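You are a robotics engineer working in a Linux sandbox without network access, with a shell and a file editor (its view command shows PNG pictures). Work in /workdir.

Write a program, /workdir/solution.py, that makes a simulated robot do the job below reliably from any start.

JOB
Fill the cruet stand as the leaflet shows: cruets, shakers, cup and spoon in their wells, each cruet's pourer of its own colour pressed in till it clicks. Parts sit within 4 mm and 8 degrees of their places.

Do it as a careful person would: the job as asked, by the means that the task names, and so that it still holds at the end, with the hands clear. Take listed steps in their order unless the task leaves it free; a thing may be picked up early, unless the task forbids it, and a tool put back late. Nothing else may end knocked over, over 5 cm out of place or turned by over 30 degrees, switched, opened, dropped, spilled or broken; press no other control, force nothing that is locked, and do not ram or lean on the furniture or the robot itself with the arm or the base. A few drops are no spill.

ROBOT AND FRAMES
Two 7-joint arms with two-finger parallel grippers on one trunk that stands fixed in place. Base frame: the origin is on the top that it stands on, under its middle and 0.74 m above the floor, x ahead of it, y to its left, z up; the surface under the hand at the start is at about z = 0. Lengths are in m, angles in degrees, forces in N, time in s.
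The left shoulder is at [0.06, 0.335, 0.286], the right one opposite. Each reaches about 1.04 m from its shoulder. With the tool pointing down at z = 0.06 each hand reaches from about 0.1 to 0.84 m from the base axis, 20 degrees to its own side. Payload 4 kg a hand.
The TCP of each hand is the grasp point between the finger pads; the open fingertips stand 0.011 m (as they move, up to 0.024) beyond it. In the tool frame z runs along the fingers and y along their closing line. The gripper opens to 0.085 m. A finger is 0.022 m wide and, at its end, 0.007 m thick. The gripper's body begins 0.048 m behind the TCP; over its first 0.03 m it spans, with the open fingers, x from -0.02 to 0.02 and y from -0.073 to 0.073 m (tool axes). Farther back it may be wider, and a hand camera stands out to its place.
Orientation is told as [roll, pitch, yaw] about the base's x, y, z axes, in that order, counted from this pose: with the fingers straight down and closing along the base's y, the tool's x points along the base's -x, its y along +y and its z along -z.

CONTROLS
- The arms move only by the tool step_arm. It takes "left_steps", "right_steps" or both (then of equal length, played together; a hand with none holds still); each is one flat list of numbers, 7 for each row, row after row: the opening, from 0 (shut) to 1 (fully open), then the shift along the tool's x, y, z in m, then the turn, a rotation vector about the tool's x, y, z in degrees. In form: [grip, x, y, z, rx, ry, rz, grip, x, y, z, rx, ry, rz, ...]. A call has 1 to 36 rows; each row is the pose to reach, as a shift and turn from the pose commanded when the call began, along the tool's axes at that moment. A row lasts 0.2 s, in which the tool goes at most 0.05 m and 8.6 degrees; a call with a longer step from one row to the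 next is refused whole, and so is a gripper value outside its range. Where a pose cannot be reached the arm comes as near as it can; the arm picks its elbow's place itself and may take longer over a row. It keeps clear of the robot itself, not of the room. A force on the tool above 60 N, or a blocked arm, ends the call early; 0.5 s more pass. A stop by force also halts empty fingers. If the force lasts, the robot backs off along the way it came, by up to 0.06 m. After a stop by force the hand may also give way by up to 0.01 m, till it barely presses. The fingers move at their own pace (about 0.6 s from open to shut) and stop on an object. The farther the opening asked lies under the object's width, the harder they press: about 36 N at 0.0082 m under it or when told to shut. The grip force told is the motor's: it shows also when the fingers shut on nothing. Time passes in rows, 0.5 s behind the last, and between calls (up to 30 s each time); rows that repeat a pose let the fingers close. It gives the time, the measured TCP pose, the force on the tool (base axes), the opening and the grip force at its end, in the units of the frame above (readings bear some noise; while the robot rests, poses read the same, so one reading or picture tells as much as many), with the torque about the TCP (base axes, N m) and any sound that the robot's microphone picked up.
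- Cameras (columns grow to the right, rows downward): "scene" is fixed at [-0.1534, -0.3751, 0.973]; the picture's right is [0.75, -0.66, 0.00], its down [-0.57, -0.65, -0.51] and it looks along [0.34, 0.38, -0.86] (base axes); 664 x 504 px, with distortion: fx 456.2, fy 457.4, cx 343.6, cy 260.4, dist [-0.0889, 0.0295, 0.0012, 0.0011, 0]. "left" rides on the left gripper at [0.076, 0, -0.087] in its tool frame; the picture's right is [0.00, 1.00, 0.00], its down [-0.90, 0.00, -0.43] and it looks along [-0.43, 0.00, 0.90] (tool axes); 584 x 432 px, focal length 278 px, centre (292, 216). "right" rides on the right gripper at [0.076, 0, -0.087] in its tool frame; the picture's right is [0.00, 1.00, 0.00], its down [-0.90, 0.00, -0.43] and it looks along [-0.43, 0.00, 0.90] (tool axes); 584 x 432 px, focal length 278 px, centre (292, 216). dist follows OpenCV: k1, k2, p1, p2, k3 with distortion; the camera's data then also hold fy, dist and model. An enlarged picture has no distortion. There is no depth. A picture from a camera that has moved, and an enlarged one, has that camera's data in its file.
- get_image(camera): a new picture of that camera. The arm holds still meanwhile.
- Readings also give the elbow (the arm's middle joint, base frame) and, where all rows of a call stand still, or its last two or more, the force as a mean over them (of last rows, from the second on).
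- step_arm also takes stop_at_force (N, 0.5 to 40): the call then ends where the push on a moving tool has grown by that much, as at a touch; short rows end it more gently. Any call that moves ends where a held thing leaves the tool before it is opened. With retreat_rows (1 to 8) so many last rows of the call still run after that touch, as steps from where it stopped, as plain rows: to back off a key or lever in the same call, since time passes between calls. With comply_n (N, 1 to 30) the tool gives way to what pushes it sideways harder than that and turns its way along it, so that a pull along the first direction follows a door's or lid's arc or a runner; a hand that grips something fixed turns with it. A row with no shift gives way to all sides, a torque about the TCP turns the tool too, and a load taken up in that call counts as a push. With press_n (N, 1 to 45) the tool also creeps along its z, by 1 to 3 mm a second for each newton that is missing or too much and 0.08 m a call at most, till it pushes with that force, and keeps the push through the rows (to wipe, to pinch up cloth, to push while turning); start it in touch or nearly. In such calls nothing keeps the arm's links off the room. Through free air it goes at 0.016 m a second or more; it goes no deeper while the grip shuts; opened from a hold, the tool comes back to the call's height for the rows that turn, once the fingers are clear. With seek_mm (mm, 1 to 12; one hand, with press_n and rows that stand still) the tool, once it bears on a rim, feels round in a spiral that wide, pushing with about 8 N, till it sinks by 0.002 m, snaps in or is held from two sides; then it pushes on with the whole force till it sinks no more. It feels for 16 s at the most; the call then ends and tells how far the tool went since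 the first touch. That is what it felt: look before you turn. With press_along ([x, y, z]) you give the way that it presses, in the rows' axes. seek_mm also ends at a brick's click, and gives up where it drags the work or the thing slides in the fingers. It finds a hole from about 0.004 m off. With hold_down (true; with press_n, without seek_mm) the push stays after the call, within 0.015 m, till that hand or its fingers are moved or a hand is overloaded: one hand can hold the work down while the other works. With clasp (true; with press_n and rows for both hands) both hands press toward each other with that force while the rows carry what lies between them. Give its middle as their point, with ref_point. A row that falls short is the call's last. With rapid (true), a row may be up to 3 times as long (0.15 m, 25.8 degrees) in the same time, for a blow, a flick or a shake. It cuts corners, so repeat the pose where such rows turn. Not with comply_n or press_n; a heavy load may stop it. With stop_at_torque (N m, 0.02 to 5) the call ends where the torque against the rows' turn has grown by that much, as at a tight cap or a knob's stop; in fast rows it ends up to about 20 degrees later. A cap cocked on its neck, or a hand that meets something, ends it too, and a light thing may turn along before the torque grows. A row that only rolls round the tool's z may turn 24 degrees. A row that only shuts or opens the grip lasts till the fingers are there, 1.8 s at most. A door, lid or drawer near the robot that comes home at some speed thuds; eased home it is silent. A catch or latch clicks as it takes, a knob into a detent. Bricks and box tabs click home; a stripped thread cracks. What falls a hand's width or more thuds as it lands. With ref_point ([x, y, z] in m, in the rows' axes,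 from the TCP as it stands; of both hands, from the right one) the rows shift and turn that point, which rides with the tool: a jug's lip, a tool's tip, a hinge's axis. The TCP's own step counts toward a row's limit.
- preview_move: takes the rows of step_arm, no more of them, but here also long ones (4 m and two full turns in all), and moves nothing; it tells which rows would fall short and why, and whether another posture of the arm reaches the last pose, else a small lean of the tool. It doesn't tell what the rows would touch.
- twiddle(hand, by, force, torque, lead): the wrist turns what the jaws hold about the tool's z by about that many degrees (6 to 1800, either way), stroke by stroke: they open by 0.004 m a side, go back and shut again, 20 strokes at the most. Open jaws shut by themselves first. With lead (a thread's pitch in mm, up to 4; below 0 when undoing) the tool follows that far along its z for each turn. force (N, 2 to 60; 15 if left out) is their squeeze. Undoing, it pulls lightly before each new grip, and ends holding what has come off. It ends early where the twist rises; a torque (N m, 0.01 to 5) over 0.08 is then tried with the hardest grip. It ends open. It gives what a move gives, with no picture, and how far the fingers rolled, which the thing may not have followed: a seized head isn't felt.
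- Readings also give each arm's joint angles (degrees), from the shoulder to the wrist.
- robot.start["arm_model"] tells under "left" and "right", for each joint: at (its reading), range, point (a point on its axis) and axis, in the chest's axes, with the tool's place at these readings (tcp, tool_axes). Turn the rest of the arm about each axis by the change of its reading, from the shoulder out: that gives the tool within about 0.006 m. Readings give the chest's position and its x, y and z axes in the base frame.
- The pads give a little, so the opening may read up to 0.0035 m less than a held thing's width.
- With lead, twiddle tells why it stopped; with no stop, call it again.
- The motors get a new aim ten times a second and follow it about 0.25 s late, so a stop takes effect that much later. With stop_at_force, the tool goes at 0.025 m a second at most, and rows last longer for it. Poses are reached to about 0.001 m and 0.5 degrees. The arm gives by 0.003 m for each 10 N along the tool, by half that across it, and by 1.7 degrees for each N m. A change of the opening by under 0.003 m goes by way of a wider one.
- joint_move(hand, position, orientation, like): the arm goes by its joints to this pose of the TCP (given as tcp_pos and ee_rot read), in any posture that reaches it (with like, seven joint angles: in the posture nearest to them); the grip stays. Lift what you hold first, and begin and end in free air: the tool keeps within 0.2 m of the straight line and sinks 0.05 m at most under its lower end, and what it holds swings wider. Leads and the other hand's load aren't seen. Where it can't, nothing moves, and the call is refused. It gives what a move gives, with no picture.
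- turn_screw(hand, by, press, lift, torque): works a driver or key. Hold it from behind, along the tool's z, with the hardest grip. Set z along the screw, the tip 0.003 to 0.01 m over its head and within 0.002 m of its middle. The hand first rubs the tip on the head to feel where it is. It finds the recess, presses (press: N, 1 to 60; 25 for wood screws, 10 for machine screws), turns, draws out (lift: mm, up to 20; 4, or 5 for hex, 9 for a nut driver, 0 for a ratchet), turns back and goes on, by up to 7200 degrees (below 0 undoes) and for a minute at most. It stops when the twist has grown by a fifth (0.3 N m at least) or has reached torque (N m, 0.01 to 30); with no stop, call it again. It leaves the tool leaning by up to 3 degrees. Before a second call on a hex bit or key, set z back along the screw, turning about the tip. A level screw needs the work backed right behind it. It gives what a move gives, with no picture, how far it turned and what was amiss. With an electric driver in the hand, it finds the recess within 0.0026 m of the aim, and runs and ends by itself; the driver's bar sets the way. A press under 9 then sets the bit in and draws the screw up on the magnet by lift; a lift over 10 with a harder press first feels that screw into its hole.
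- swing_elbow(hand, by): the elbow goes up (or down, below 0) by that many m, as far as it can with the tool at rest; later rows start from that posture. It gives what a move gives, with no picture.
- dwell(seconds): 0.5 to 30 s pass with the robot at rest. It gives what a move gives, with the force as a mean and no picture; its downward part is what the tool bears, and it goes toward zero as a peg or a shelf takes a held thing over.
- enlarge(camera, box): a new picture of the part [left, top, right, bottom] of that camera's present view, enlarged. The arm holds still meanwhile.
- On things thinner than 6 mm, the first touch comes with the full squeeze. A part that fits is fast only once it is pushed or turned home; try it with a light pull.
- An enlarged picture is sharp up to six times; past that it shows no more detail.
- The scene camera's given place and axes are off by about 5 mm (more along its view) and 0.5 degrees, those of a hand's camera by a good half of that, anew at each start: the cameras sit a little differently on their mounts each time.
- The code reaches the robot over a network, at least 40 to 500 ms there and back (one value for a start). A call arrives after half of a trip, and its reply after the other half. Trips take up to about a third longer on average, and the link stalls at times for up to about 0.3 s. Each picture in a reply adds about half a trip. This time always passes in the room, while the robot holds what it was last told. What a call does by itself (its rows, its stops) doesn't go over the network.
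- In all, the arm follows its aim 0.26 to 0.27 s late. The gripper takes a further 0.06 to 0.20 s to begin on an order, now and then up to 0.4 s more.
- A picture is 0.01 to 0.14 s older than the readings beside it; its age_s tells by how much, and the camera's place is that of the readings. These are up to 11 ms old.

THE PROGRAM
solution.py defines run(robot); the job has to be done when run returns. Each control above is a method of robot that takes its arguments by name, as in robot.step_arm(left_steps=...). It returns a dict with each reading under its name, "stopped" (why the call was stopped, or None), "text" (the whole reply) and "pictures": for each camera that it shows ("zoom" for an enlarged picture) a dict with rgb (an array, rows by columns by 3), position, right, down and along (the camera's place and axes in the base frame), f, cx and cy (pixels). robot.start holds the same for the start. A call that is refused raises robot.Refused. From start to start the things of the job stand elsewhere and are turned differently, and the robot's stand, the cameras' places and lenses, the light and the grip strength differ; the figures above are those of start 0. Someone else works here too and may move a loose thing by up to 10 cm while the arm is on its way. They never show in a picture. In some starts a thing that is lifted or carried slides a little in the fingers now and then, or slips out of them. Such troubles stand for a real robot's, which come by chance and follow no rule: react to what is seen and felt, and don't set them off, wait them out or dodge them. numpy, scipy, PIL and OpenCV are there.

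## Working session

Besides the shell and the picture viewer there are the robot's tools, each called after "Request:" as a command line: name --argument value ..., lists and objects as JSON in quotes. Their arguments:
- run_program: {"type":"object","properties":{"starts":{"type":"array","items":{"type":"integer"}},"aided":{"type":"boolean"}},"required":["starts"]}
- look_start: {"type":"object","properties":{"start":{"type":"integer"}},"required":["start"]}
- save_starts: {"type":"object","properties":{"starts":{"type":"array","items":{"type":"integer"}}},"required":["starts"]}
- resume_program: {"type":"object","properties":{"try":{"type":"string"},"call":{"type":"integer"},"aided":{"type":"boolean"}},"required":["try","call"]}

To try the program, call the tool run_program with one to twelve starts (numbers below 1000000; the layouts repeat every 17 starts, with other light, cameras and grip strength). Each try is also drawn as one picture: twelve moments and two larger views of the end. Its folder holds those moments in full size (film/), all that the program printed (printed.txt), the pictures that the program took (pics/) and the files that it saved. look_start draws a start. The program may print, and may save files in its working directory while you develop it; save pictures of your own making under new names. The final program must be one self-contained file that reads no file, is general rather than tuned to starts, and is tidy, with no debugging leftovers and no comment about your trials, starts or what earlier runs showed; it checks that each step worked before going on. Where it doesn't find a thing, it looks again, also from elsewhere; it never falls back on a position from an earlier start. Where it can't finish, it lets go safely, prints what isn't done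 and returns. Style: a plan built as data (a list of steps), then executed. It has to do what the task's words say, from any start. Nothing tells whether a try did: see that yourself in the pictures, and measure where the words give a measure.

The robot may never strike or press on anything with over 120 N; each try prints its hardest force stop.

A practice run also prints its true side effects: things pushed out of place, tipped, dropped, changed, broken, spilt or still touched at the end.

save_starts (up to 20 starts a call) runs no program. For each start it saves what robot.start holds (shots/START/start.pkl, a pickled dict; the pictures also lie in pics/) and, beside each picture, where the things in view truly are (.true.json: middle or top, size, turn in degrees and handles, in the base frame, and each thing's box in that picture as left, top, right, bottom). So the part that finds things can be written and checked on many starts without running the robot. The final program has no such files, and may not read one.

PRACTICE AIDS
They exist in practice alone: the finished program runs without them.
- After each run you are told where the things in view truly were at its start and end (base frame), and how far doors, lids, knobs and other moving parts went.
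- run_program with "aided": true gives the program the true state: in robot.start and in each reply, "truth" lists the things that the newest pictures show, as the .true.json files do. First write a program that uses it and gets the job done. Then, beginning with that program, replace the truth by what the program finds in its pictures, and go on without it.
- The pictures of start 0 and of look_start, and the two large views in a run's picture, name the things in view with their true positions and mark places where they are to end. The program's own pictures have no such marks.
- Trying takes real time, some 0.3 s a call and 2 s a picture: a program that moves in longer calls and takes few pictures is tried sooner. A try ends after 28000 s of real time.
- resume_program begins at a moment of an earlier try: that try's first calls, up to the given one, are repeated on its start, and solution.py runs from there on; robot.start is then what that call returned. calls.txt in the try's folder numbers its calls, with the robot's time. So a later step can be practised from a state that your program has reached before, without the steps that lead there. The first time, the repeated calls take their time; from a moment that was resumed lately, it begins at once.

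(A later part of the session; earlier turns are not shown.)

```bash
cd /workdir && wc -l dev/p*.py solution.py && cat dev/x_resume.py
```

```text
   102 dev/p1_base.py
   191 dev/p2_shapes.py
   146 dev/p3_arm.py
   222 dev/p4_vision.py
   340 dev/p5_find.py
   353 dev/p6_move.py
   297 dev/p7_plan.py
   645 dev/p8_job.py
    62 dev/phys1_body.py
  2521 solution.py
  4879 total

import base64, zlib
def _run(robot):
    global PATIENCE, _CAP
    S, L, readings, things, seated, bounds = pickle.loads(zlib.decompress(base64.b64decode('eJzt1nmUVNW5KHBGBUHjHCVG2gzaoqKi4IB4GgFLbAEBRaMgNk3R3dB0NT0IOCJXQLSUKCWJmqhXo6KiEoc4XOQQURyCGMU0wYnZAVBwCCjB+E7XgAwR+7131133j99v9ep16uzv7P3t7+y9q8Y1u+Wc1o3S8q9I5Sd3ra5JVFbGh6Z6J5sXlyeKR6RijbKSrcvjw2oG1xRXDq5MVKcGpfJjwbuDiq+Npx6NBeHA/H88P2VgLHir2eozk/v1iidbpaPj8cFViZp0cK6fHS/iyd3TwfV/iari+LbhwQfD0mLhM7fWuy3Xd02ialRtJji45tJlsUf2vSwWbrlIZS7iyd3SwaPLhtaUpmLBk68/+Nod/7EyuWf6bklVUXVldtDvJrpXum14oqyiJq+ooqQ8npltQePM+LGCTtnU5nQryFwUnDMvk2PBEbmY/mvnR16LFRT9Kpt1JpF4+ZDE6EzSfzmo25H3XjomFvytQ9HlP3m7byxYlZvh7lVlJaXbFfv9YN+9m89qEgvfOGb27p/k3xA9N7/4s655A+PJ1pnwBlZ7j0z0NuUOX8kmHi7dIT7b+9b1Tm1X5i2Fj15OJnpLwetOnPirM/+R3Ctze5uKB9lBk3tnGnco+Zyu92Xr2uWsTDnn9GuUK/nYbKU7z89WesCB2TtD8rKZZ3PZuuYzRrV+7JbVsfDdjfFvrnv72ajmzfsf+uM/z47KUlwar67Ji+pdVlOWqMiUpU2n5WsO6nbUVsvxzV5vfvbAPz+M3mcmvmhMJtl09+tzUSdv91w83Vvu7pa4bZp3fGe5uHg82bKoauTgkYmh8fJU/UZtVr+Y0ldNimqyy/ORfevfQbQ8W2dr1e20KdG+nBvVau6i3bpU/iFanuOy1ev/cbZWRRdk31vzqqjw8dxM5sSXZiOzF+kM5wzOPZ+9iH9/bEFuEltex076HVSQvZu9+J7YKMvK+jWypd6PPN13zYSDn462wsH1V21j4Zzyn5W2fOuWeKb5zWsXVJ78z6h59LFTXmx29bb1Dv686J0vJ21+Jmp++LS5r3w6Pxa8XH+K5W/INP9lVO2Nh0zrHzUfsXBu0T4FsWDxHgOaHTC1NtO8KHfmvVy74ZtDvm0fC+qeP3Tc73v2yzS/O3iXDanTa6Kz8dzbu+z6cmHUzeQTCufdvz6+3dHZZ/drejXuHAtevHev3y2t3RhNslnRmLIta2rHVRGu33oS9/ypx3++Ouc/YsG6Td3+NfCmN7ab498b31PR/o8vxMIbHjsqyv7AWPDJA+2OObdDUaZ5xYhnklfm/yIWfNT7D9P/fM6rsfC1T/KTHzadmWn+8Mnq1Y+X/GcsXPnku/Oi8ycWzquf6hkfZ5pX1ad+8tTo6QPj9TWKBdn9kmneYfOE363nXarLy4Zmds7kjHiyaXTebf/FkqvO7feu6L9xweJoI9QkEuWDt951uV5j4XGZqW3Ztpldl7v773fdzrKsjXZF/QlSv9FK22VOpPvrt9kZ0Yl0TvrEi83p+03lPdH2inbZmMxiLOj8apf6W9GJ1CZzOhYMaZteLPHSI/9376/SjtvvrPDf76yH61fBR/dHzcNe7/r53ou231lTWy19/83JsXBx/epqFX3HvTT2vidb/Sg/u7M+qV+rN8fC9370dVWsx0nRZkp/LR+aXbOPpt961PlP910xa+GFUfO440e+WHdSpvn9kw+v7y36Iuw4/fyxXRZHzWfP/Pyyx77dvvn49I+R6Gsm84UZTe/U791UwTabavmVX7/zs7+uigWrD5rR4thDP97uHF88rd9zp3TaK/oyaPv5yhuvq4qFa1a9EuX6XKZ5Sboo+0TbJ7e73sv87Mg0r+7w6nn3T3w+F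i6/4NPitte1/G5xp5uXR5u4d+fXorE7Bpd/clNpLGy39Wrullvj7bb7MommF9tqN5X2zFSj82v1VYqqkfuRMWOP2Uv+EHwQLy3cfv98twO6bXVG7FCiWLB1QkEuodzdrfdPbbJFZVlxTW1VtFu3/dpqseV7Nrl/Re3IyrHtBxcnquLtR9aW15QVVVUVjU0lWw+uihcnKqprqmqLa1JTU8nm6chUcteKoZmQqanCRhNS3RoPSU1K9UvlFzYubDohVTo22XxozdjKeP0jTYadmJp8baa1abLxKanevXuf+W0k/a+wUU1qyORuB9z50MN/H3zJoqCsUeLqZi+GwZKlraY+MH5xkIqac2dA6ZjSy+pHK71i67EmRE8XdTj3mHYPHBdmpr0+eOnZp2/YZf3pmaebDU2MrtjJw2edMLnrxavWBtkqjzup7sWRx497Jzt0UXmiomQnT+eic0NmewvTTzcelooVjMr8fE42KR4TfarK7P/o09jo04jMmNEwJfHB1dEPsvt3S59cyaZVJUN2HLXXzMa9zmhS2HRSqnR8skntsVsX9vJ/V9jTxiVbNQIAAAAAAAAAAAAAAAAAAAAAAAAAAAAAAAAAAAAAAAAAAAAAAAAAAAAAAAAAAAAAAAAAAAAAAAAAAAAAAAAAAAAAAAAAAAAAAAAAAAAAAAAAAAAAAAAAAAAAAAAAAAAAAAAAAAAAAAAAAAAAAAAAAAAAAAAAAAAAAAAAAAAAAAAAAAAAAAAAAAAAAAAAAAAAAAAAAAAAAAAAAAAAAAAAAAAAAAAAAAAAAAAAAAAAAAAAAAAAAAAAAAAAAAAAAAAAAAAAAAAAAAAAAAAAAAAAAAAAAAAAAAAAAAAAAAAAAAAAAAAAAAAAAAAAAAAAAAAAAAAAAAAAAAAAAAAAAAAAAAAAAAAAAAAAAAAAAAAAAAAAAAAAAAAAAAAAAAAAAAAAAAAAAAAAAAAAAAAAAAAAAAAAAAAAAAAAAAAAAAAAAAAAAAAAAAAAAAAAAAAAAAAAAAAAAAAAAAAAAAAAAAAAAAAAAAAAAAAAAAAAAAAAAAAAAAAAAAAAAAAAAAAAAAAAAAAAAAAAAAAAAAAAAAAAAAAAAAAAAAAAAAAAAAAAAAAAAAAAAAAAAAAAAAAAAAAAAAAAAAAAAAAAAAAAAAAAAAAAAAAAAAAAAAAAAAAAAAAAAAAAAAAAAAAAAAAAAAAAAAAAAAAAAAAAAAAAAAAAAAAAAAAAAAAAAAAAAAAAAAAAAAAAAAAAAAAAAAAAAAAAAAAAAAAAAAAAAAAAAAAAAAAAAAAAAAAAAAAAAAAAAAAAAAAAAAAAAAAAAAAAAAAAAAAAAAAAAAAAAAAAAAAAAAAAAAAAAAAAAAAAAAAAAAAAAAAAAAAAAAAAAAAAAAAAAAAAAAAAAAAAAAAAAAAAAAAAAAAAAAAAAAAAAAAAAAAAAAAAAAAAAAAAAAAAAAAAAAAAAAAAAAAAAAAAAAAAAAAAAAAAAAAAAAAAAAAAAAAAAAAAAAAAAAAAAAAAAAAAAAAAAAAAAAAAAAAAAADgf6dbhjTOXKRqUkNqk82rykpKa1JXpPKTLSoT1WU1ZYmKVOmY0ssKG01IlV4xKdUvlV/YuLBp9GHC5G4HHHVI2y/LBywOFncZe/70jm+EeV0/K54/6J2gvrNcXzt5uttBa5Z3ahNkElgfFHU495h2D3TLPN1saGL0zoaeu/CI+IHL12YfOi68YGjnJX1uyA1dVJ6oKNnJ07nozQ989mavIQVBtrew/unSO2MFo4alJZsUj0nFCqoK0hlGn8ZGn0Zk8o0GKYkPrk7FgrtWXdx18glnld6zw3i9ZjbudUaTwqaTUqUPTj5tXLLV//wLBgAAAAAAAAAAAAAAAAAAAAAAAAAAAAAAAAAAAAAAAAAAAAAAAAAAAAAAAAAAAAAAAAAAAAAAAAAAAAAAAAAAAAAAAAAAAAAAAAAAAAAAAAAAAAAAAAAAAAAAAAAAAAAAAAAAAAAAAAAAAAAAAAAAAAAAAAAAAAAAAAAAAAAAAAAAAAAAAAAAAAAAAAAAAAAAAAAAAAAAAAAAAAAAAAAAAAAAAAAAAAAAAAAAAAAAAAAAAAAAAAAAAAAAAAAAAAAAAAAAAAAAAAAAAAAAAAAAAAAAAAAAAAAAAAAAAAAAAAAAAAAAAAAAAAAAAAAAAAAAAAAAAAAAAAAAAAAAAAAAAAAAAAAAAAAAAAAAAAAAAAAAAAAAAAAAAAAAAAAAAAAAAAAAAAAAAAAAAAAAAAAAAAAAAAAAAAAAAAAAAAAAAAAAAAAAAAAAAAAAAAAAAAAAAAAAAAAAAAAAAAAAAAAAAAAAAAAAAAAAAAAAAAAAAAAAAAAAAAAAAAAAAAAAAAAAAAAAAAAAAAAAAAAAAAAAA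AAAAAAAAAAAAAAAAAAAAAAAAAAAAAAAAAAAAAAAAAAAAAAAAAAAAAAAAAAAAAAAAAAAAAAAAAAAAAAAAAAAAAAAAAAAAAAAAAAAAAAAAAAAAAAAAAAAAAAAAAAAAAAAAAAAAAAAAAAAAAAAAAAAAAAAAAAAAAAAAAAAAAAAAAAAAAAAAAAAAAAAAAAAAAAAAAAAAAAAAAAAAAAAAAAAAAAAAAAAAAAAAAAAAAAAAAAAAAAAAAAAAAAAAAAAAAAAAAAAAAAAAAAAAAAAAAAAAAAAAAAAAAAAAAAAAAAAAAAAAAAAAAAAAAAAAAAAAAAAAAAAAAAAAAAAAAAAAAAAAAAAAAAAAAAAAAAAAAAAAAAAAAAAAAAAAAAAAAAAAAAAAAAAAAAAAAAAAAAAAAAAAAAAAAAAAAAAAAAAAAAAAAAAAAAAAAAAAAAAAAAAAKBBbjlk78xFqiY1pLa29opUfml16ZjSywobTUiVXjEp1S+VX9i4sFlhs4mp0vHJJsNOTE2+NnO3aenE3r17n/ltJP2vsFHUxeRu40a3+uNzzXt1D4OSSY91WL023GXBV43XDH8nPKyqaXBcj8eDu3qOX7v223VBfOqTL50bLw7/OOe3c47cc2RwaV2/A89acl647qA2gxr3HBWua/78qDei5xqtGDT5F6vXBuccvX7Vu+P+FO58QuuD+pmUXpLcpbq4qLyoKjW1QXl3a9G134zOLTetC1ITo6gdK9B0Qqaf439o/q2PefqBU8/++bxTL/ziNwX1ucSC9ZnUJqYmpUof/f8r7p0b7+7+m/O7h+NXj1v59dK1YXDp3t1n3vROeN4hx078/UOPB3ee9/j0TVFxlx521ue3X3l+mFzWu7bP4xcGdyZ/NXHyoecER06ru7F0XlHY6OKPTrs/em5Np3XNNi5dG9xV/tzGSWMaWNzlpau6tbjrzBUdTlz931CvmQdPP3Xmcc+e+vrQ3+5Yr/oFmWxdHh9WM7imuHJwZaI6NSiVHwsW/25p7YZvfhZd3N5l15cLL4oFyz5eNnPyXYfFk63S0fH44KpETSb4mVvr3RYrOOnAzMWcYZfPj7wWT+6eDq7/S1QVx9Ph4eJseLB2fjoqlpt+ru+aRNWo2kxwcM2ly2KP7HvZlphYmL0TT+6WDh5dNrSmNBUL7m4+q/E9FUcn90zfLakqqq7MDrrl2eRe6bbhibKKmryiipLyeGa2c84+KZv3z7OpzSkoyIxW0Hdp5mJOh+PSYgXn3ZVtOjkTnEskXj4kMTqT9G9u6LOk89ALYsFf//H8lIH5G2LBB8PSooJUlZWUblfslZOOaNK657Ox8O2b72ne/9ADYsHz0ceLOgbxZOtM+FbVntOtdaZqc47Llf206nRq8eQemehty52r8pZy517Alt53Wu9gS71bZaJzBW/Xafmag7odldwrc3ubihd0yIyV3DvTuGPJ221JPrdmOo3L1nXgWZk8C341NVvygi+yF4NOymaezWWrmi/sNXz/g/tcEs3u4Kf7rpnQNiprm3SG8eSP0u9nZLyoIu+7ugRPZGca3FEff/DTsfCVXF32zPS+3RPhS7t1qbxn0W6x4K3coy/katO+foi89DSr84rKyxOj84ryamqrKvKKhiRqa/JqSuN5NYlE+WHVeZfmJYal+yuozK2tEeOy6//o9MD/z/2Uz8n0k97VzatriiqG/puj4//mPPxgzZ19u4zqG1y0x9zX/xWde7llsanVqRt/cdJbQTxzP1yajcu1H/F+0KLp0w9v+ZyzrL7zXD/j7jqlIedhsvXQqrFlFSV5QxJFVd87oeGnNG7UKMq4Y9eHVofXDwjDiY803Trj41t9XHjS/LpgduZ+mIvLtdddkv9py1MW7HBCf7N1xo1KG5jxkKKRQxKJhmU8+ee37XXh5nVh269afTT4uju2ZDz0tA6znzhkUXBI5n6Yi8u1Lzy5y9qmQd0ONc5lsvNMt8t41/J40bDyeM0PJbui+rIRZ+1xY/j4qI6HHrxVeRc+dMVNl81bEWTvhyuzcbn2FtMOSQ1vNmOHpLYt728bVt7dK+OVlfGqvOrSohHxqh9Kefiij788a9ma4IR9Lhi1qGzJlpSuOKrJAYXz6nL3g1xcrn3PV6s/eefapf899W1eXZlIVPxQqotTj23+LLYyLF/wXv/plz4QNp12Ufmlj38UXvTTLq9deeJfgjs/nHje0dd8FFz9t6Wz+rwwL7yh+RmvHjV3RXj+7OTaof2fCgc8tfqns2L/FY749ZiFP6peFxYe/e1ux/aZG7TvvvK5k34z8AdSzqbaqrqovKaBtb2g5Nk3Z316XXDv7Cs33rqpR3jBhg1HnRm9zv1W/e7Q9iVLg5Yt9xodfQ5/0uWSh5Z3OCXs3ubzftOi+JP7Fw296vBFw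W8Hfvvr0+/oHIwdf+250TIIH+qx8pnU4aeHVzZ+/4WRv76pYQk3La6t/KFE331t0Or6dfZ1s9Pnv3Fbhy0d31Z1+c1TmtXl7oe5uFz7y1/98tHNN774PT/c1gebrhw+q2bqtQ2sbHl8ZKIir7iq9oc32uS3Dp459++JYHXnz9v3/de64INb5pbde1EqPH5uj4dG/7MuOH7B2v3WRRV79Krd2u75cCKY22LkZw+/2jc8tv23j54y5dbg92OenZc36exw/zv7fPHk4FQw4KJW8wdH/Yzv9P4+19UmG7oUxlbVVjYs4SB/Vb9jH7stXDD8qthHm9cFBS3OPf/OuVeHf5q+5PG3vqoLFt48el7Hb9aFx2x46ZHYo7eFMxe8fvgN8wcEX1ReP/rrb+4N+zx3c9+e+/cPZk8raHrA364O9hv3h30ejd7Ei7tPHX59mwYm3DJRVt6wdG//+6I7Rj1xebhmxIBJD0TD/GR+3fRp948OF+41YeDRy+uClVNKZj8R1Xf11asO3/ONy8N5XTr+8sFzqsMHa898dnSfF4L9Sq7osedV1WH1tAPfnXnN6ODmE8+c8WLUT2Xt6RsXHnp9w9LdY0hReXXRyLLihuU8Ymyvx76pjYUry/ft+VE01o0tBhW90LU6uG/ZQa1PeLsuaDfuoTe+iHJ+auTFh439/PRw0SktN53cf0SYGvTNgn7XPhUc/MaIw4OzRoS3bere9tTu1eHmnrvkvxf18+PGM5ZujHZlg3LevbK2qrI8nleZqK364QOiUfz9FQc9+EHQ9vcrp7087YMgsenkPd9++Mpww11jn5qxtC7YbeTXvdZN+yD8dNI53XtGcbu22X/GzwuPCd67uaq88x1PBS/uO+vhBVWXBHN327DklnU1wRNFS35SX+a7H+zV45ddZjcw5bHx9E+phqX80uqjHt39lSXBF7uefcGx89aEjwzrMP6rhyvDx9bc9mnxmrrg1ZY/feO0eWuCcf+avmzfKG7CgFH9ZxX2CNrUHv/M3XNuDd5odNQtr648L7ix05F9Drs1ET52U48jPo1SLj319en5JQ1NOVEV/VxuaJXbfDpv5Vu7fBCM379fn5GdPgye+eUJqzo/fVT4xMvje86KUk5cM2fjRZ0+DE+c0e3bV6K492Y+nRjyRWXwr1OvGLOuz33h5EOOP6bu/bJg1X0XTPrH5nhY88Lnmz+JUj6h0znPv1DewJRbl1TF4xUNzHjugX16DN20Lsxr3r286/Re4ZQOe9a9sO7ucMGX1+368bEfBsvbPbbvvSvvDg78cnN8ygXTg2Z9ru//i8/WhXUPLrxwwBPvhu9e33ply7/Ggy63FVz8zIZ14csD//jj1X2nh6fccfBZsRU3NCjj2imp/OFXRfkMn1j/L1X/7/b6f6Pq/42p/3dD9O/XO06lSWGThv6EzsuNufryoONFzy4LW+730LhnlkXvauoBzQbssSqdSU2q/f8BHsz+3Q==')))
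    robot.start = S
    job = Job(robot); job.readings.update(readings); job.room.bounds, job.room.unseen_height, job.seated = bounds, 0, seated
    al = {t.name: t for t in job.furniture} | job.parts
    job.things.update({k: al[k].at(p) for k, p in things.items()})
    for a in job.arms:
        a.lens.mount, a.lens.stretch = L[a.hand][:2]; a.lens.balance(*L[a.hand][2]); a.opening = a.width
    job.arms[0].order("dwell", seconds=0.5)
    PATIENCE = job.readings["clock"] + 700; _CAP = PATIENCE + 300
    job.seat(['green pourer']); job.things['oil cruet']=job.things['oil cruet']; job.label_errors['oil cruet']=20; job.attempt(job.turn_label,'oil cruet'); job.face_labels(CRUETS)
    job.finish()
```

Request:
resume_program --try "019_start38" --call 732 --aided true

```text
start 38: the program ran to its end; ended at 2127 s after 301 calls; force stops 0; side effects: none; picture: runs/020_start38/film.png
truly, at the start (base frame, m): cruet stand middle [0.316, 0.058, 0.019], turned -90.0 degrees; oil cruet middle [0.208, 0.358, 0.059], turned 100.0 degrees; balsamic cruet middle [0.163, 0.403, 0.022], turned -84.0 degrees; lemon cruet middle [0.377, 0.336, 0.071], turned -17.0 degrees; syrup cruet middle [0.277, 0.26, 0.071], turned -115.0 degrees; steel mixing cup middle [0.345, -0.169, 0.04], turned 111.0 degrees; steel tablespoon middle [0.162, -0.132, 0.004], turned 129.0 degrees; salt shaker middle [0.546, 0.363, 0.017], turned -89.0 degrees; pepper shaker middle [0.356, 0.516, 0.035], turned 158.0 degrees; green pourer middle [0.332, -0.501, 0.013], turned -91.0 degrees; purple pourer middle [0.421, 0.143, 0.029], turned -76.0 degrees; yellow pourer middle [0.215, -0.331, 0.029], turned 5.0 degrees; orange pourer middle [0.45, -0.21, 0.041], turned -105.0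 degrees; leaflet middle [0.615, 0.054, 0.133], turned -91.0 degrees; drying board middle [0.356, -0.237, 0.018], turned -90.0 degrees; bamboo board middle [0.362, 0.347, 0.006], turned -88.0 degrees
truly, at the end (base frame, m): cruet stand middle [0.316, 0.058, 0.019], turned -90.0 degrees; oil cruet middle [0.357, 0.158, 0.073], turned -91.0 degrees; balsamic cruet middle [0.357, 0.092, 0.073], turned -90.0 degrees; lemon cruet middle [0.358, 0.025, 0.073], turned -88.0 degrees; syrup cruet middle [0.358, -0.044, 0.073], turned -90.0 degrees; steel mixing cup middle [0.345, -0.169, 0.04], turned 111.0 degrees; steel tablespoon middle [0.162, -0.132, 0.004], turned 129.0 degrees; salt shaker middle [0.546, 0.363, 0.017], turned -89.0 degrees; pepper shaker middle [0.356, 0.516, 0.035], turned 158.0 degrees; green pourer middle [0.357, 0.158, 0.147], turned 72.0 degrees; purple pourer middle [0.357, 0.092, 0.147], turned -121.0 degrees; yellow pourer middle [0.358, 0.025, 0.147], turned -24.0 degrees; orange pourer middle [0.358, -0.044, 0.147], turned -152.0 degrees
2127s Not done: the salt shaker is not in its place; the pepper shaker is not in its place; the cup is not in its pl
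truth: ['salt shaker 430mm t90 y1', 'pepper shaker 563mm t0 y-112', 'cup 328mm t0 y-159', 'spoon 264mm t82 y-141'] cpu 19 views 58
```

```bash
cd /workdir && ls runs/020_start38 && cat runs/020_start38/log.txt | cut -c1-220 | head -150
```

```text
calls.txt
film
film.png
log.txt
pics
printed.txt
solution.py
views.pkl
1501.0 > seat [green pourer]
1501.0  > bring green pourer False
1501.0   > look green pourer
1528.0    polish [v0,v1,v2,v3] [0.45,green pourer@[ 724. -477.   13.] err[ 0.   0.6 -0. ] tilt 92/93 yaw 178/-2.0]
1528.0    < refresh [v0,v2] = None  cpu0
1528.0   < look  = [v0,v1,v2,v3]  cpu1
1528.0   < way green pourer@[ 724. -477.   13.] err[ 0.   0.6 -0. ] tilt 92/93 yaw 178/-2.0 = None  cpu0
1528.0   > clear_round [green pourer@[357. 158. 146.] err[-367.2  636.   133.3] tilt 0/93 yaw -90/-2.0,green pourer@[ 724. -477.   13.] err[ 0.   0.6 -0. ] tilt 92/93 yaw 178/-2.0]
1528.0   < clear_round  = False  cpu0
1528.0   > draw_out green pourer@[ 724. -477.   13.] err[ 0.   0.6 -0. ] tilt 92/93 yaw 178/-2.0
1545.7    call 21 step_arm {'stop_at_force': 3} [ 709.9 -467.2   49.8] F [-0.4, 0.6, 1.0] w0.0  STOP touch
1547.4    call 22 step_arm {'stop_at_force': 15} [ 709.8 -467.2   49.8] F [-0.9, -0.6, 2.5] w0.0  
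1552.3    call 23 step_arm {'stop_at_force': 15} [ 664.2 -447.1   47.7] F [-0.1, -0.7, -0.9] w0.0  
1555.0    call 24 step_arm {'stop_at_force': 15} [ 664.2 -447.6   77.6] F [-0.5, 0.2, -0.1] w0.0  
1555.0  < bring  = True  cpu1
1555.0  > bring green pourer False
1555.0   > look green pourer
1572.7    polish [v4,v5,v6,v7] [0.27,green pourer@[ 721. -477.   15.] err[2.4 0.3 1.6] tilt 90/93 yaw -178/-6.0]
1572.7    find_part [v4,v5,v6,v7] [0.47,green pourer@[ 719. -477.   13.] err[0.1 0.3 0.2] tilt 93/93 yaw 174/-6.0]
1572.7    < refresh [v4,v6] = None  cpu0
1572.7   < look  = [v4,v5,v6,v7]  cpu1
1572.7   < way green pourer@[ 719. -477.   13.] err[0.1 0.3 0.2] tilt 93/93 yaw 174/-6.0 = None  cpu0
1572.7   > clear_round [green pourer@[357. 158. 146.] err[-362.2  635.   133.3] tilt 0/93 yaw -90/-6.0,green pourer@[ 719. -477.   13.] err[0.1 0.3 0.2] tilt 93/93 yaw 174/-6.0]
1572.7   < clear_round  = False  cpu0
1572.7   > draw_out green pourer@[ 719. -477.   13.] err[0.1 0.3 0.2] tilt 93/93 yaw 174/-6.0
1590.3    call 41 step_arm {'stop_at_force': 3} [ 709.7 -469.3   48.6] F [0.1, -0.9, 0.3] w0.0  STOP touch
1592.0    call 42 step_arm {'stop_at_force': 15} [ 709.1 -469.7   48.7] F [0.6, 0.8, 2.4] w0.0  
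1596.8    call 43 step_arm {'stop_at_force': 15} [ 664.3 -450.1   47.4] F [-0.4, 0.7, 0.5] w0.0  
1599.7    call 44 step_arm {'stop_at_force': 15} [ 663.9 -449.5   77.4] F [-0.2, -0.1, -0.1] w0.0  
1599.7  < bring  = True  cpu1
1599.7  > bring green pourer False
1599.7   > look green pourer
1618.2    polish [v8,v9,v10,v11] [0.08,green pourer@[ 716. -478.   15.] err[ 9.9 -3.4  1.9] tilt 91/93 yaw 159/-15.0]
1618.2    find_part [v8,v9,v10,v11] [0.48,green pourer@[ 706. -475.   13.] err[-0.2  0.3 -0.1] tilt 93/93 yaw 170/-15.0]
1618.2    < refresh [v8,v10] = None  cpu0
1618.2   < look  = [v8,v9,v10,v11]  cpu1
1618.2   < way green pourer@[ 706. -475.   13.] err[-0.2  0.3 -0.1] tilt 93/93 yaw 170/-15.0 = None  cpu0
1618.2   > clear_round [green pourer@[357. 158. 146.] err[-349.2  633.   133.3] tilt 0/93 yaw -90/-15.0,green pourer@[ 706. -475.   13.] err[-0.2  0.3 -0.1] tilt 93/93 yaw 170/-15.0]
1618.2   < clear_round  = False  cpu0
1618.2   > draw_out green pourer@[ 706. -475.   13.] err[-0.2  0.3 -0.1] tilt 93/93 yaw 170/-15.0
1636.1    call 62 step_arm {'stop_at_force': 3} [ 696.5 -467.2   50.6] F [-0.6, -0.7, 0.6] w0.0  STOP touch
1637.7    call 63 step_arm {'stop_at_force': 15} [ 696.4 -467.2   50.5] F [-0.7, 0.1, 1.7] w0.0  
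1642.5    call 64 step_arm {'stop_at_force': 15} [ 650.2 -446.9   48.9] F [-0.5, 0.9, 0.5] w0.0  
1645.5    call 65 step_arm {'stop_at_force': 15} [ 650.1 -447.5   78.6] F [-0.2, -0.1, 1.2] w0.0  
1645.5  < bring  = True  cpu2
1645.5  > bring green pourer False
1645.5   > look green pourer
1662.4    polish [v12,v13,v14,v15] [0.48,green pourer@[ 701. -474.   13.] err[-0.9  0.1 -0.3] tilt 92/93 yaw 168/-28.0]
1662.4    < refresh [v12,v14] = None  cpu0
1662.4   < look  = [v12,v13,v14,v15]  cpu1
1662.4   < way green pourer@[ 701. -474.   13.] err[-0.9  0.1 -0.3] tilt 92/93 yaw 168/-28.0 = None  cpu0
1662.4   > clear_round [green pourer@[357. 158. 146.] err[-345.2  632.   133.3] tilt 0/93 yaw -90/-28.0,green pourer@[ 701. -474.   13.] err[-0.9  0.1 -0.3] tilt 92/93 yaw 168/-28.0]
1662.4   < clear_round  = False  cpu0
1662.4   > draw_out green pourer@[ 701. -474.   13.] err[-0.9  0.1 -0.3] tilt 92/93 yaw 168/-28.0
1684.6    call 84 step_arm {'stop_at_force': 3} [ 692.2 -465.9   48.3] F [-0.5, 0.3, 1.0] w0.0  STOP touch
1686.3    call 85 step_arm {'stop_at_force': 15} [ 691.3 -466.2   48.4] F [0.1, 1.3, 3.4] w0.0  
1691.2    call 86 step_arm {'stop_at_force': 15} [ 645.9 -447.1   47.8] F [0.9, 1.9, -1.0] w0.0  
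1694.0    call 87 step_arm {'stop_at_force': 15} [ 645.6 -446.5   76.8] F [0.1, -0.3, 0.5] w0.0  
1694.0  < bring  = True  cpu1
1694.0  > bring green pourer False
1694.0   > look green pourer
1716.2    polish [v16,v17,v18,v19] [0.47,green pourer@[ 697. -473.   13.] err[-0.6 -0.1  0.4] tilt 93/93 yaw 168/-176.0]
1716.2    < refresh [v16,v18] = None  cpu0
1716.2   < look  = [v16,v17,v18,v19]  cpu1
1716.2   < way green pourer@[ 697. -473.   13.] err[-0.6 -0.1  0.4] tilt 93/93 yaw 168/-176.0 = None  cpu1
1716.2   > clear_round [green pourer@[357. 158. 146.] err[-341.2  631.   133.3] tilt 0/93 yaw -90/-176.0,green pourer@[ 697. -473.   13.] err[-0.6 -0.1  0.4] tilt 93/93 yaw 168/-176.0]
1716.2   < clear_round  = False  cpu0
1716.2   > draw_out green pourer@[ 697. -473.   13.] err[-0.6 -0.1  0.4] tilt 93/93 yaw 168/-176.0
1731.2    call 106 step_arm {'stop_at_force': 3} [ 688.5 -465.3   49.6] F [0.4, 0.6, 0.3] w0.0  STOP touch
1732.8    call 107 step_arm {'stop_at_force': 15} [ 689.2 -465.5   49.6] F [-0.3, 0.2, 2.8] w0.0  
1737.7    call 108 step_arm {'stop_at_force': 15} [ 642.4 -444.7   47.8] F [-0.8, 0.1, 0.0] w0.0  
1740.5    call 109 step_arm {'stop_at_force': 15} [ 642.2 -445.8   78.6] F [0.7, -0.3, 0.1] w0.0  
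1740.5  < bring  = True  cpu1
1740.5  > bring green pourer False
1740.5   > look green pourer
1759.2    polish [v20,v21,v22,v23] [0.46,green pourer@[ 693. -472.   13.] err[-0.3 -0.2 -0.2] tilt 93/93 yaw 166/171.0]
1759.2    < refresh [v20,v22] = None  cpu0
1759.2   < look  = [v20,v21,v22,v23]  cpu0
1759.2   < way green pourer@[ 693. -472.   13.] err[-0.3 -0.2 -0.2] tilt 93/93 yaw 166/171.0 = Pick(right c15.5 slant90 w27 z26 rest[ 420. -289.   25.])  cpu1
1759.2   > grip green pourer@[ 693. -472.   13.] err[-0.3 -0.2 -0.2] tilt 93/93 yaw 166/171.0 Pick(right c15.5 slant90 w27 z26 rest[ 420. -289.   25.]) [v20,v21,v22,v23]
1782.2    support green pourer@[ 693. -472.   13.] err[-0.4 -0.1  0.1] tilt 93/93 yaw 166/171.0 [v24] 0.47
1782.2    support green pourer@[ 693. -472.   13.] err[-0.4 -0.1  0.1] tilt 93/93 yaw 166/171.0 [v20,v21,v22,v23] 0.46
1791.8     call 137 step_arm {'stop_at_force': 5} [ 688.4 -468.4   33.3] F [-0.1, 0.1, 0.1] w38.9  
1795.0    < close_on right = None  cpu0
1798.4   call 140 step_arm {'stop_at_force': 15} [ 687.2 -468.8   83.8] F [0.5, 0.2, -0.6] w26.9  
1798.4   > put right P[ 420. -289.   25.]
1798.4    < choose_place right = [Place(c2.5 [ 420. -289.   25.] yaw-0),[]]  cpu0
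1826.0     load v27 best 0.00 moved [ 0.1  0.6 -0.6] 0.5deg w26.9 green pourer@[ 420. -259.   75.] err[-0.3  0.6  0.7] tilt 90/90 yaw -0/2.0 
1826.0    < measure_load right = [v27]  cpu1
1826.0    > lower right P[ 420. -289.   25.] 0
1836.2     call 158 step_arm {'stop_at_force': 4} [ 420.7 -264.7   46.9] F [-0.1, -0.1, -0.7] w26.9  STOP touch
1836.2    < lower  = True  cpu0
1836.2    > let_go right
1842.1   < put  = False  cpu1
1842.1  < bring  = True  cpu2
1842.1  > bring green pourer False
1842.1   > look green pourer
1868.7     support stand@[315.  59.  19.] err[-0.7  1.   0. ] tilt 0/0 yaw -90/-90.0 [v28] 0.37
1868.7    < check_stand [v28] = None  cpu0
1868.7    polish [v28,v29,v30,v31] [0.49,green pourer@[ 420. -261.   25.] err[0.  0.2 0.2] tilt 92/93 yaw -0/15.0]
1868.7     find_part [v28,v30] [0.15,cup@[ 323. -199.   46.] err[-21.6 -30.1   6.2] tilt 29/0 yaw -28/111.0]
1868.7    < refresh [v28,v30] = None  cpu2
1868.7   < look  = [v28,v29,v30,v31]  cpu2
1868.7   < way green pourer@[ 420. -261.   25.] err[0.  0.2 0.2] tilt 92/93 yaw -0/15.0 = Pick(left c7.7 slant75 w27 z32 restNone)  cpu1
1868.7   > grip green pourer@[ 420. -261.   25.] err[0.  0.2 0.2] tilt 92/93 yaw -0/15.0 Pick(left c7.7 slant75 w27 z32 restNone) [v28,v29,v30,v31]
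1902.4    support green pourer@[ 420. -261.   25.] err[0.1 0.2 0.3] tilt 92/93 yaw -0/15.0 [v32] 0.47
1902.4    support green pourer@[ 420. -261.   25.] err[0.1 0.2 0.3] tilt 92/93 yaw -0/15.0 [v28,v29,v30,v31] 0.49
1911.5     call 192 step_arm {'stop_at_force': 5} [ 419.  -258.    42.2] F [0.2, -0.4, 0.0] w39.0  
1914.7    < close_on left = None  cpu0
1918.4   call 195 step_arm {'stop_at_force': 15} [ 419.3 -257.4   91.9] F [0.1, 0.2, -0.8] w26.5  
1918.4   > put left None
1918.4    < choose_place left = [Place(c3.9 [356. 159. 117.] yaw135),[oil cruet]]  cpu0
1941.6     load v35 best 0.00 moved [ 0.2  0.5 -4.1] 1.8deg w26.1 green pourer@[356. 160. 193.] err[-0.8 -0.2  0.9] tilt 2/4 yaw 135/72.0 
1941.6    < measure_load left = [v35]  cpu1
1941.6     support stand@[316.  58.  19.] err[-0.2 -0.4  0. ] tilt 0/0 yaw -90/-90.0 [v35] 0.46
1941.6    < check_stand [v35] = None  cpu0
1941.6    > lower left P[357. 158. 117.] 0.01
1953.0     call 212 step_arm {'stop_at_force': 12} [364.3 171.3 153.9] F [-1.3, 0.4, 0.4] w26.1 heard:snap STOP touch
1953.0    < lower  = True  cpu0
1953.0    > let_go left
1958.8   < put  = True  cpu1
1958.8    support green pourer@[357. 158. 147.] err[-0.3 -0.2  0.3] tilt 0/0 yaw 135/72.0 [v36,v37] 0.56
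1958.8   < sitting green pourer = green pourer@[357. 158. 147.] err[-0.3 -0.2  0.3] tilt 0/0 yaw 135/72.0  cpu0
1958.8  < bring  = True  cpu4
1958.8 > turn_label oil cruet
1958.8  > look green pourer
1981.5    support stand@[316.  58.  19.] err[0.1 0.1 0. ] tilt 0/0 yaw -90/-90.0 [v38] 0.45
1981.5   < check_stand [v38] = None  cpu0
1981.5    support green pourer@[357. 158. 147.] err[0.  0.2 0.2] tilt 0/0 yaw 135/72.0 [v38,v39,v40,v41] 0.52
1981.5   < sitting green pourer = green pourer@[357. 158. 147.] err[0.  0.2 0.2] tilt 0/0 yaw 135/72.0  cpu0
1981.5  < look  = [v38,v39,v40,v41]  cpu0
1981.5   support green pourer@[357. 158. 147.] err[0.  0.2 0.2] tilt 0/0 yaw 135/72.0 [v38,v39,v40,v41] 0.52
1981.5  < sitting green pourer = green pourer@[357. 158. 147.] err[0.  0.2 0.2] tilt 0/0 yaw 135/72.0  cpu0
1981.5  > adjust green pourer@[357. 158. 147.] err[0.  0.2 0.2] tilt 0/0 yaw 135/72.0 . . [v38,v39,v40,v41]
1981.5   > grip green pourer@[357. 158. 147.] err[0.  0.2 0.2] tilt 0/0 yaw 135/72.0 Pick(left c2.3 slant0 w27 z39 restNone) [v38,v39,v40,v41]
1992.2    support green pourer@[357. 158. 147.] err[-0.   0.2  0.4] tilt 0/0 yaw 135/72.0 [v42] 0.46
1992.2    support green pourer@[357. 158. 147.] err[-0.   0.2  0.4] tilt 0/0 yaw 135/72.0 [v38,v39,v40,v41] 0.52
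2001.6     call 239 step_arm {'stop_at_force': 5} [355.9 158.7 157.1] F [-0.1, 0.4, -0.5] w38.9  
2004.8    < close_on left = None  cpu0
2010.9   call 242 step_arm {'stop_at_force': 12} [356.9 158.8 157.9] F [-0.7, -0.2, 0.5] w26.2  
2018.0   call 246 step_arm {'stop_at_force': 2.5} [355.4 159.2 157.3] F [0.4, 0.4, 0.0] w26.2  STOP touch
2018.0   > let_go left
2024.3   support green pourer@[357. 157. 149.] err[ 0.  -0.5  1.6] tilt 0/0 yaw 115/52.0 [v43] 0.44
2024.3  < sitting green pourer = green pourer@[357. 157. 149.] err[ 0.  -0.5  1.6] tilt 0/0 yaw 115/52.0  cpu0
2024.3 > face_labels .
2024.3  > read_labels [oil cruet,balsamic cruet,lemon cruet,syrup cruet]
2041.7    support stand@[316.  58.  19.] err[-0.3  0.3  0. ] tilt 0/0 yaw -90/-90.0 [v44,v45,v46,v47] 0.47
2041.7   < check_stand [v44,v45,v46,v47] = None  cpu0
2041.7    support oil cruet@[358. 159.  71.] err[ 0.6  1.  -1.9] tilt 1/0 yaw -90/-110.0 [v44,v45,v46,v47] 0.41
2041.7   < sitting oil cruet = oil cruet@[358. 159.  71.] err[ 0.6  1.  -1.9] tilt 1/0 yaw -90/-110.0  cpu0
```

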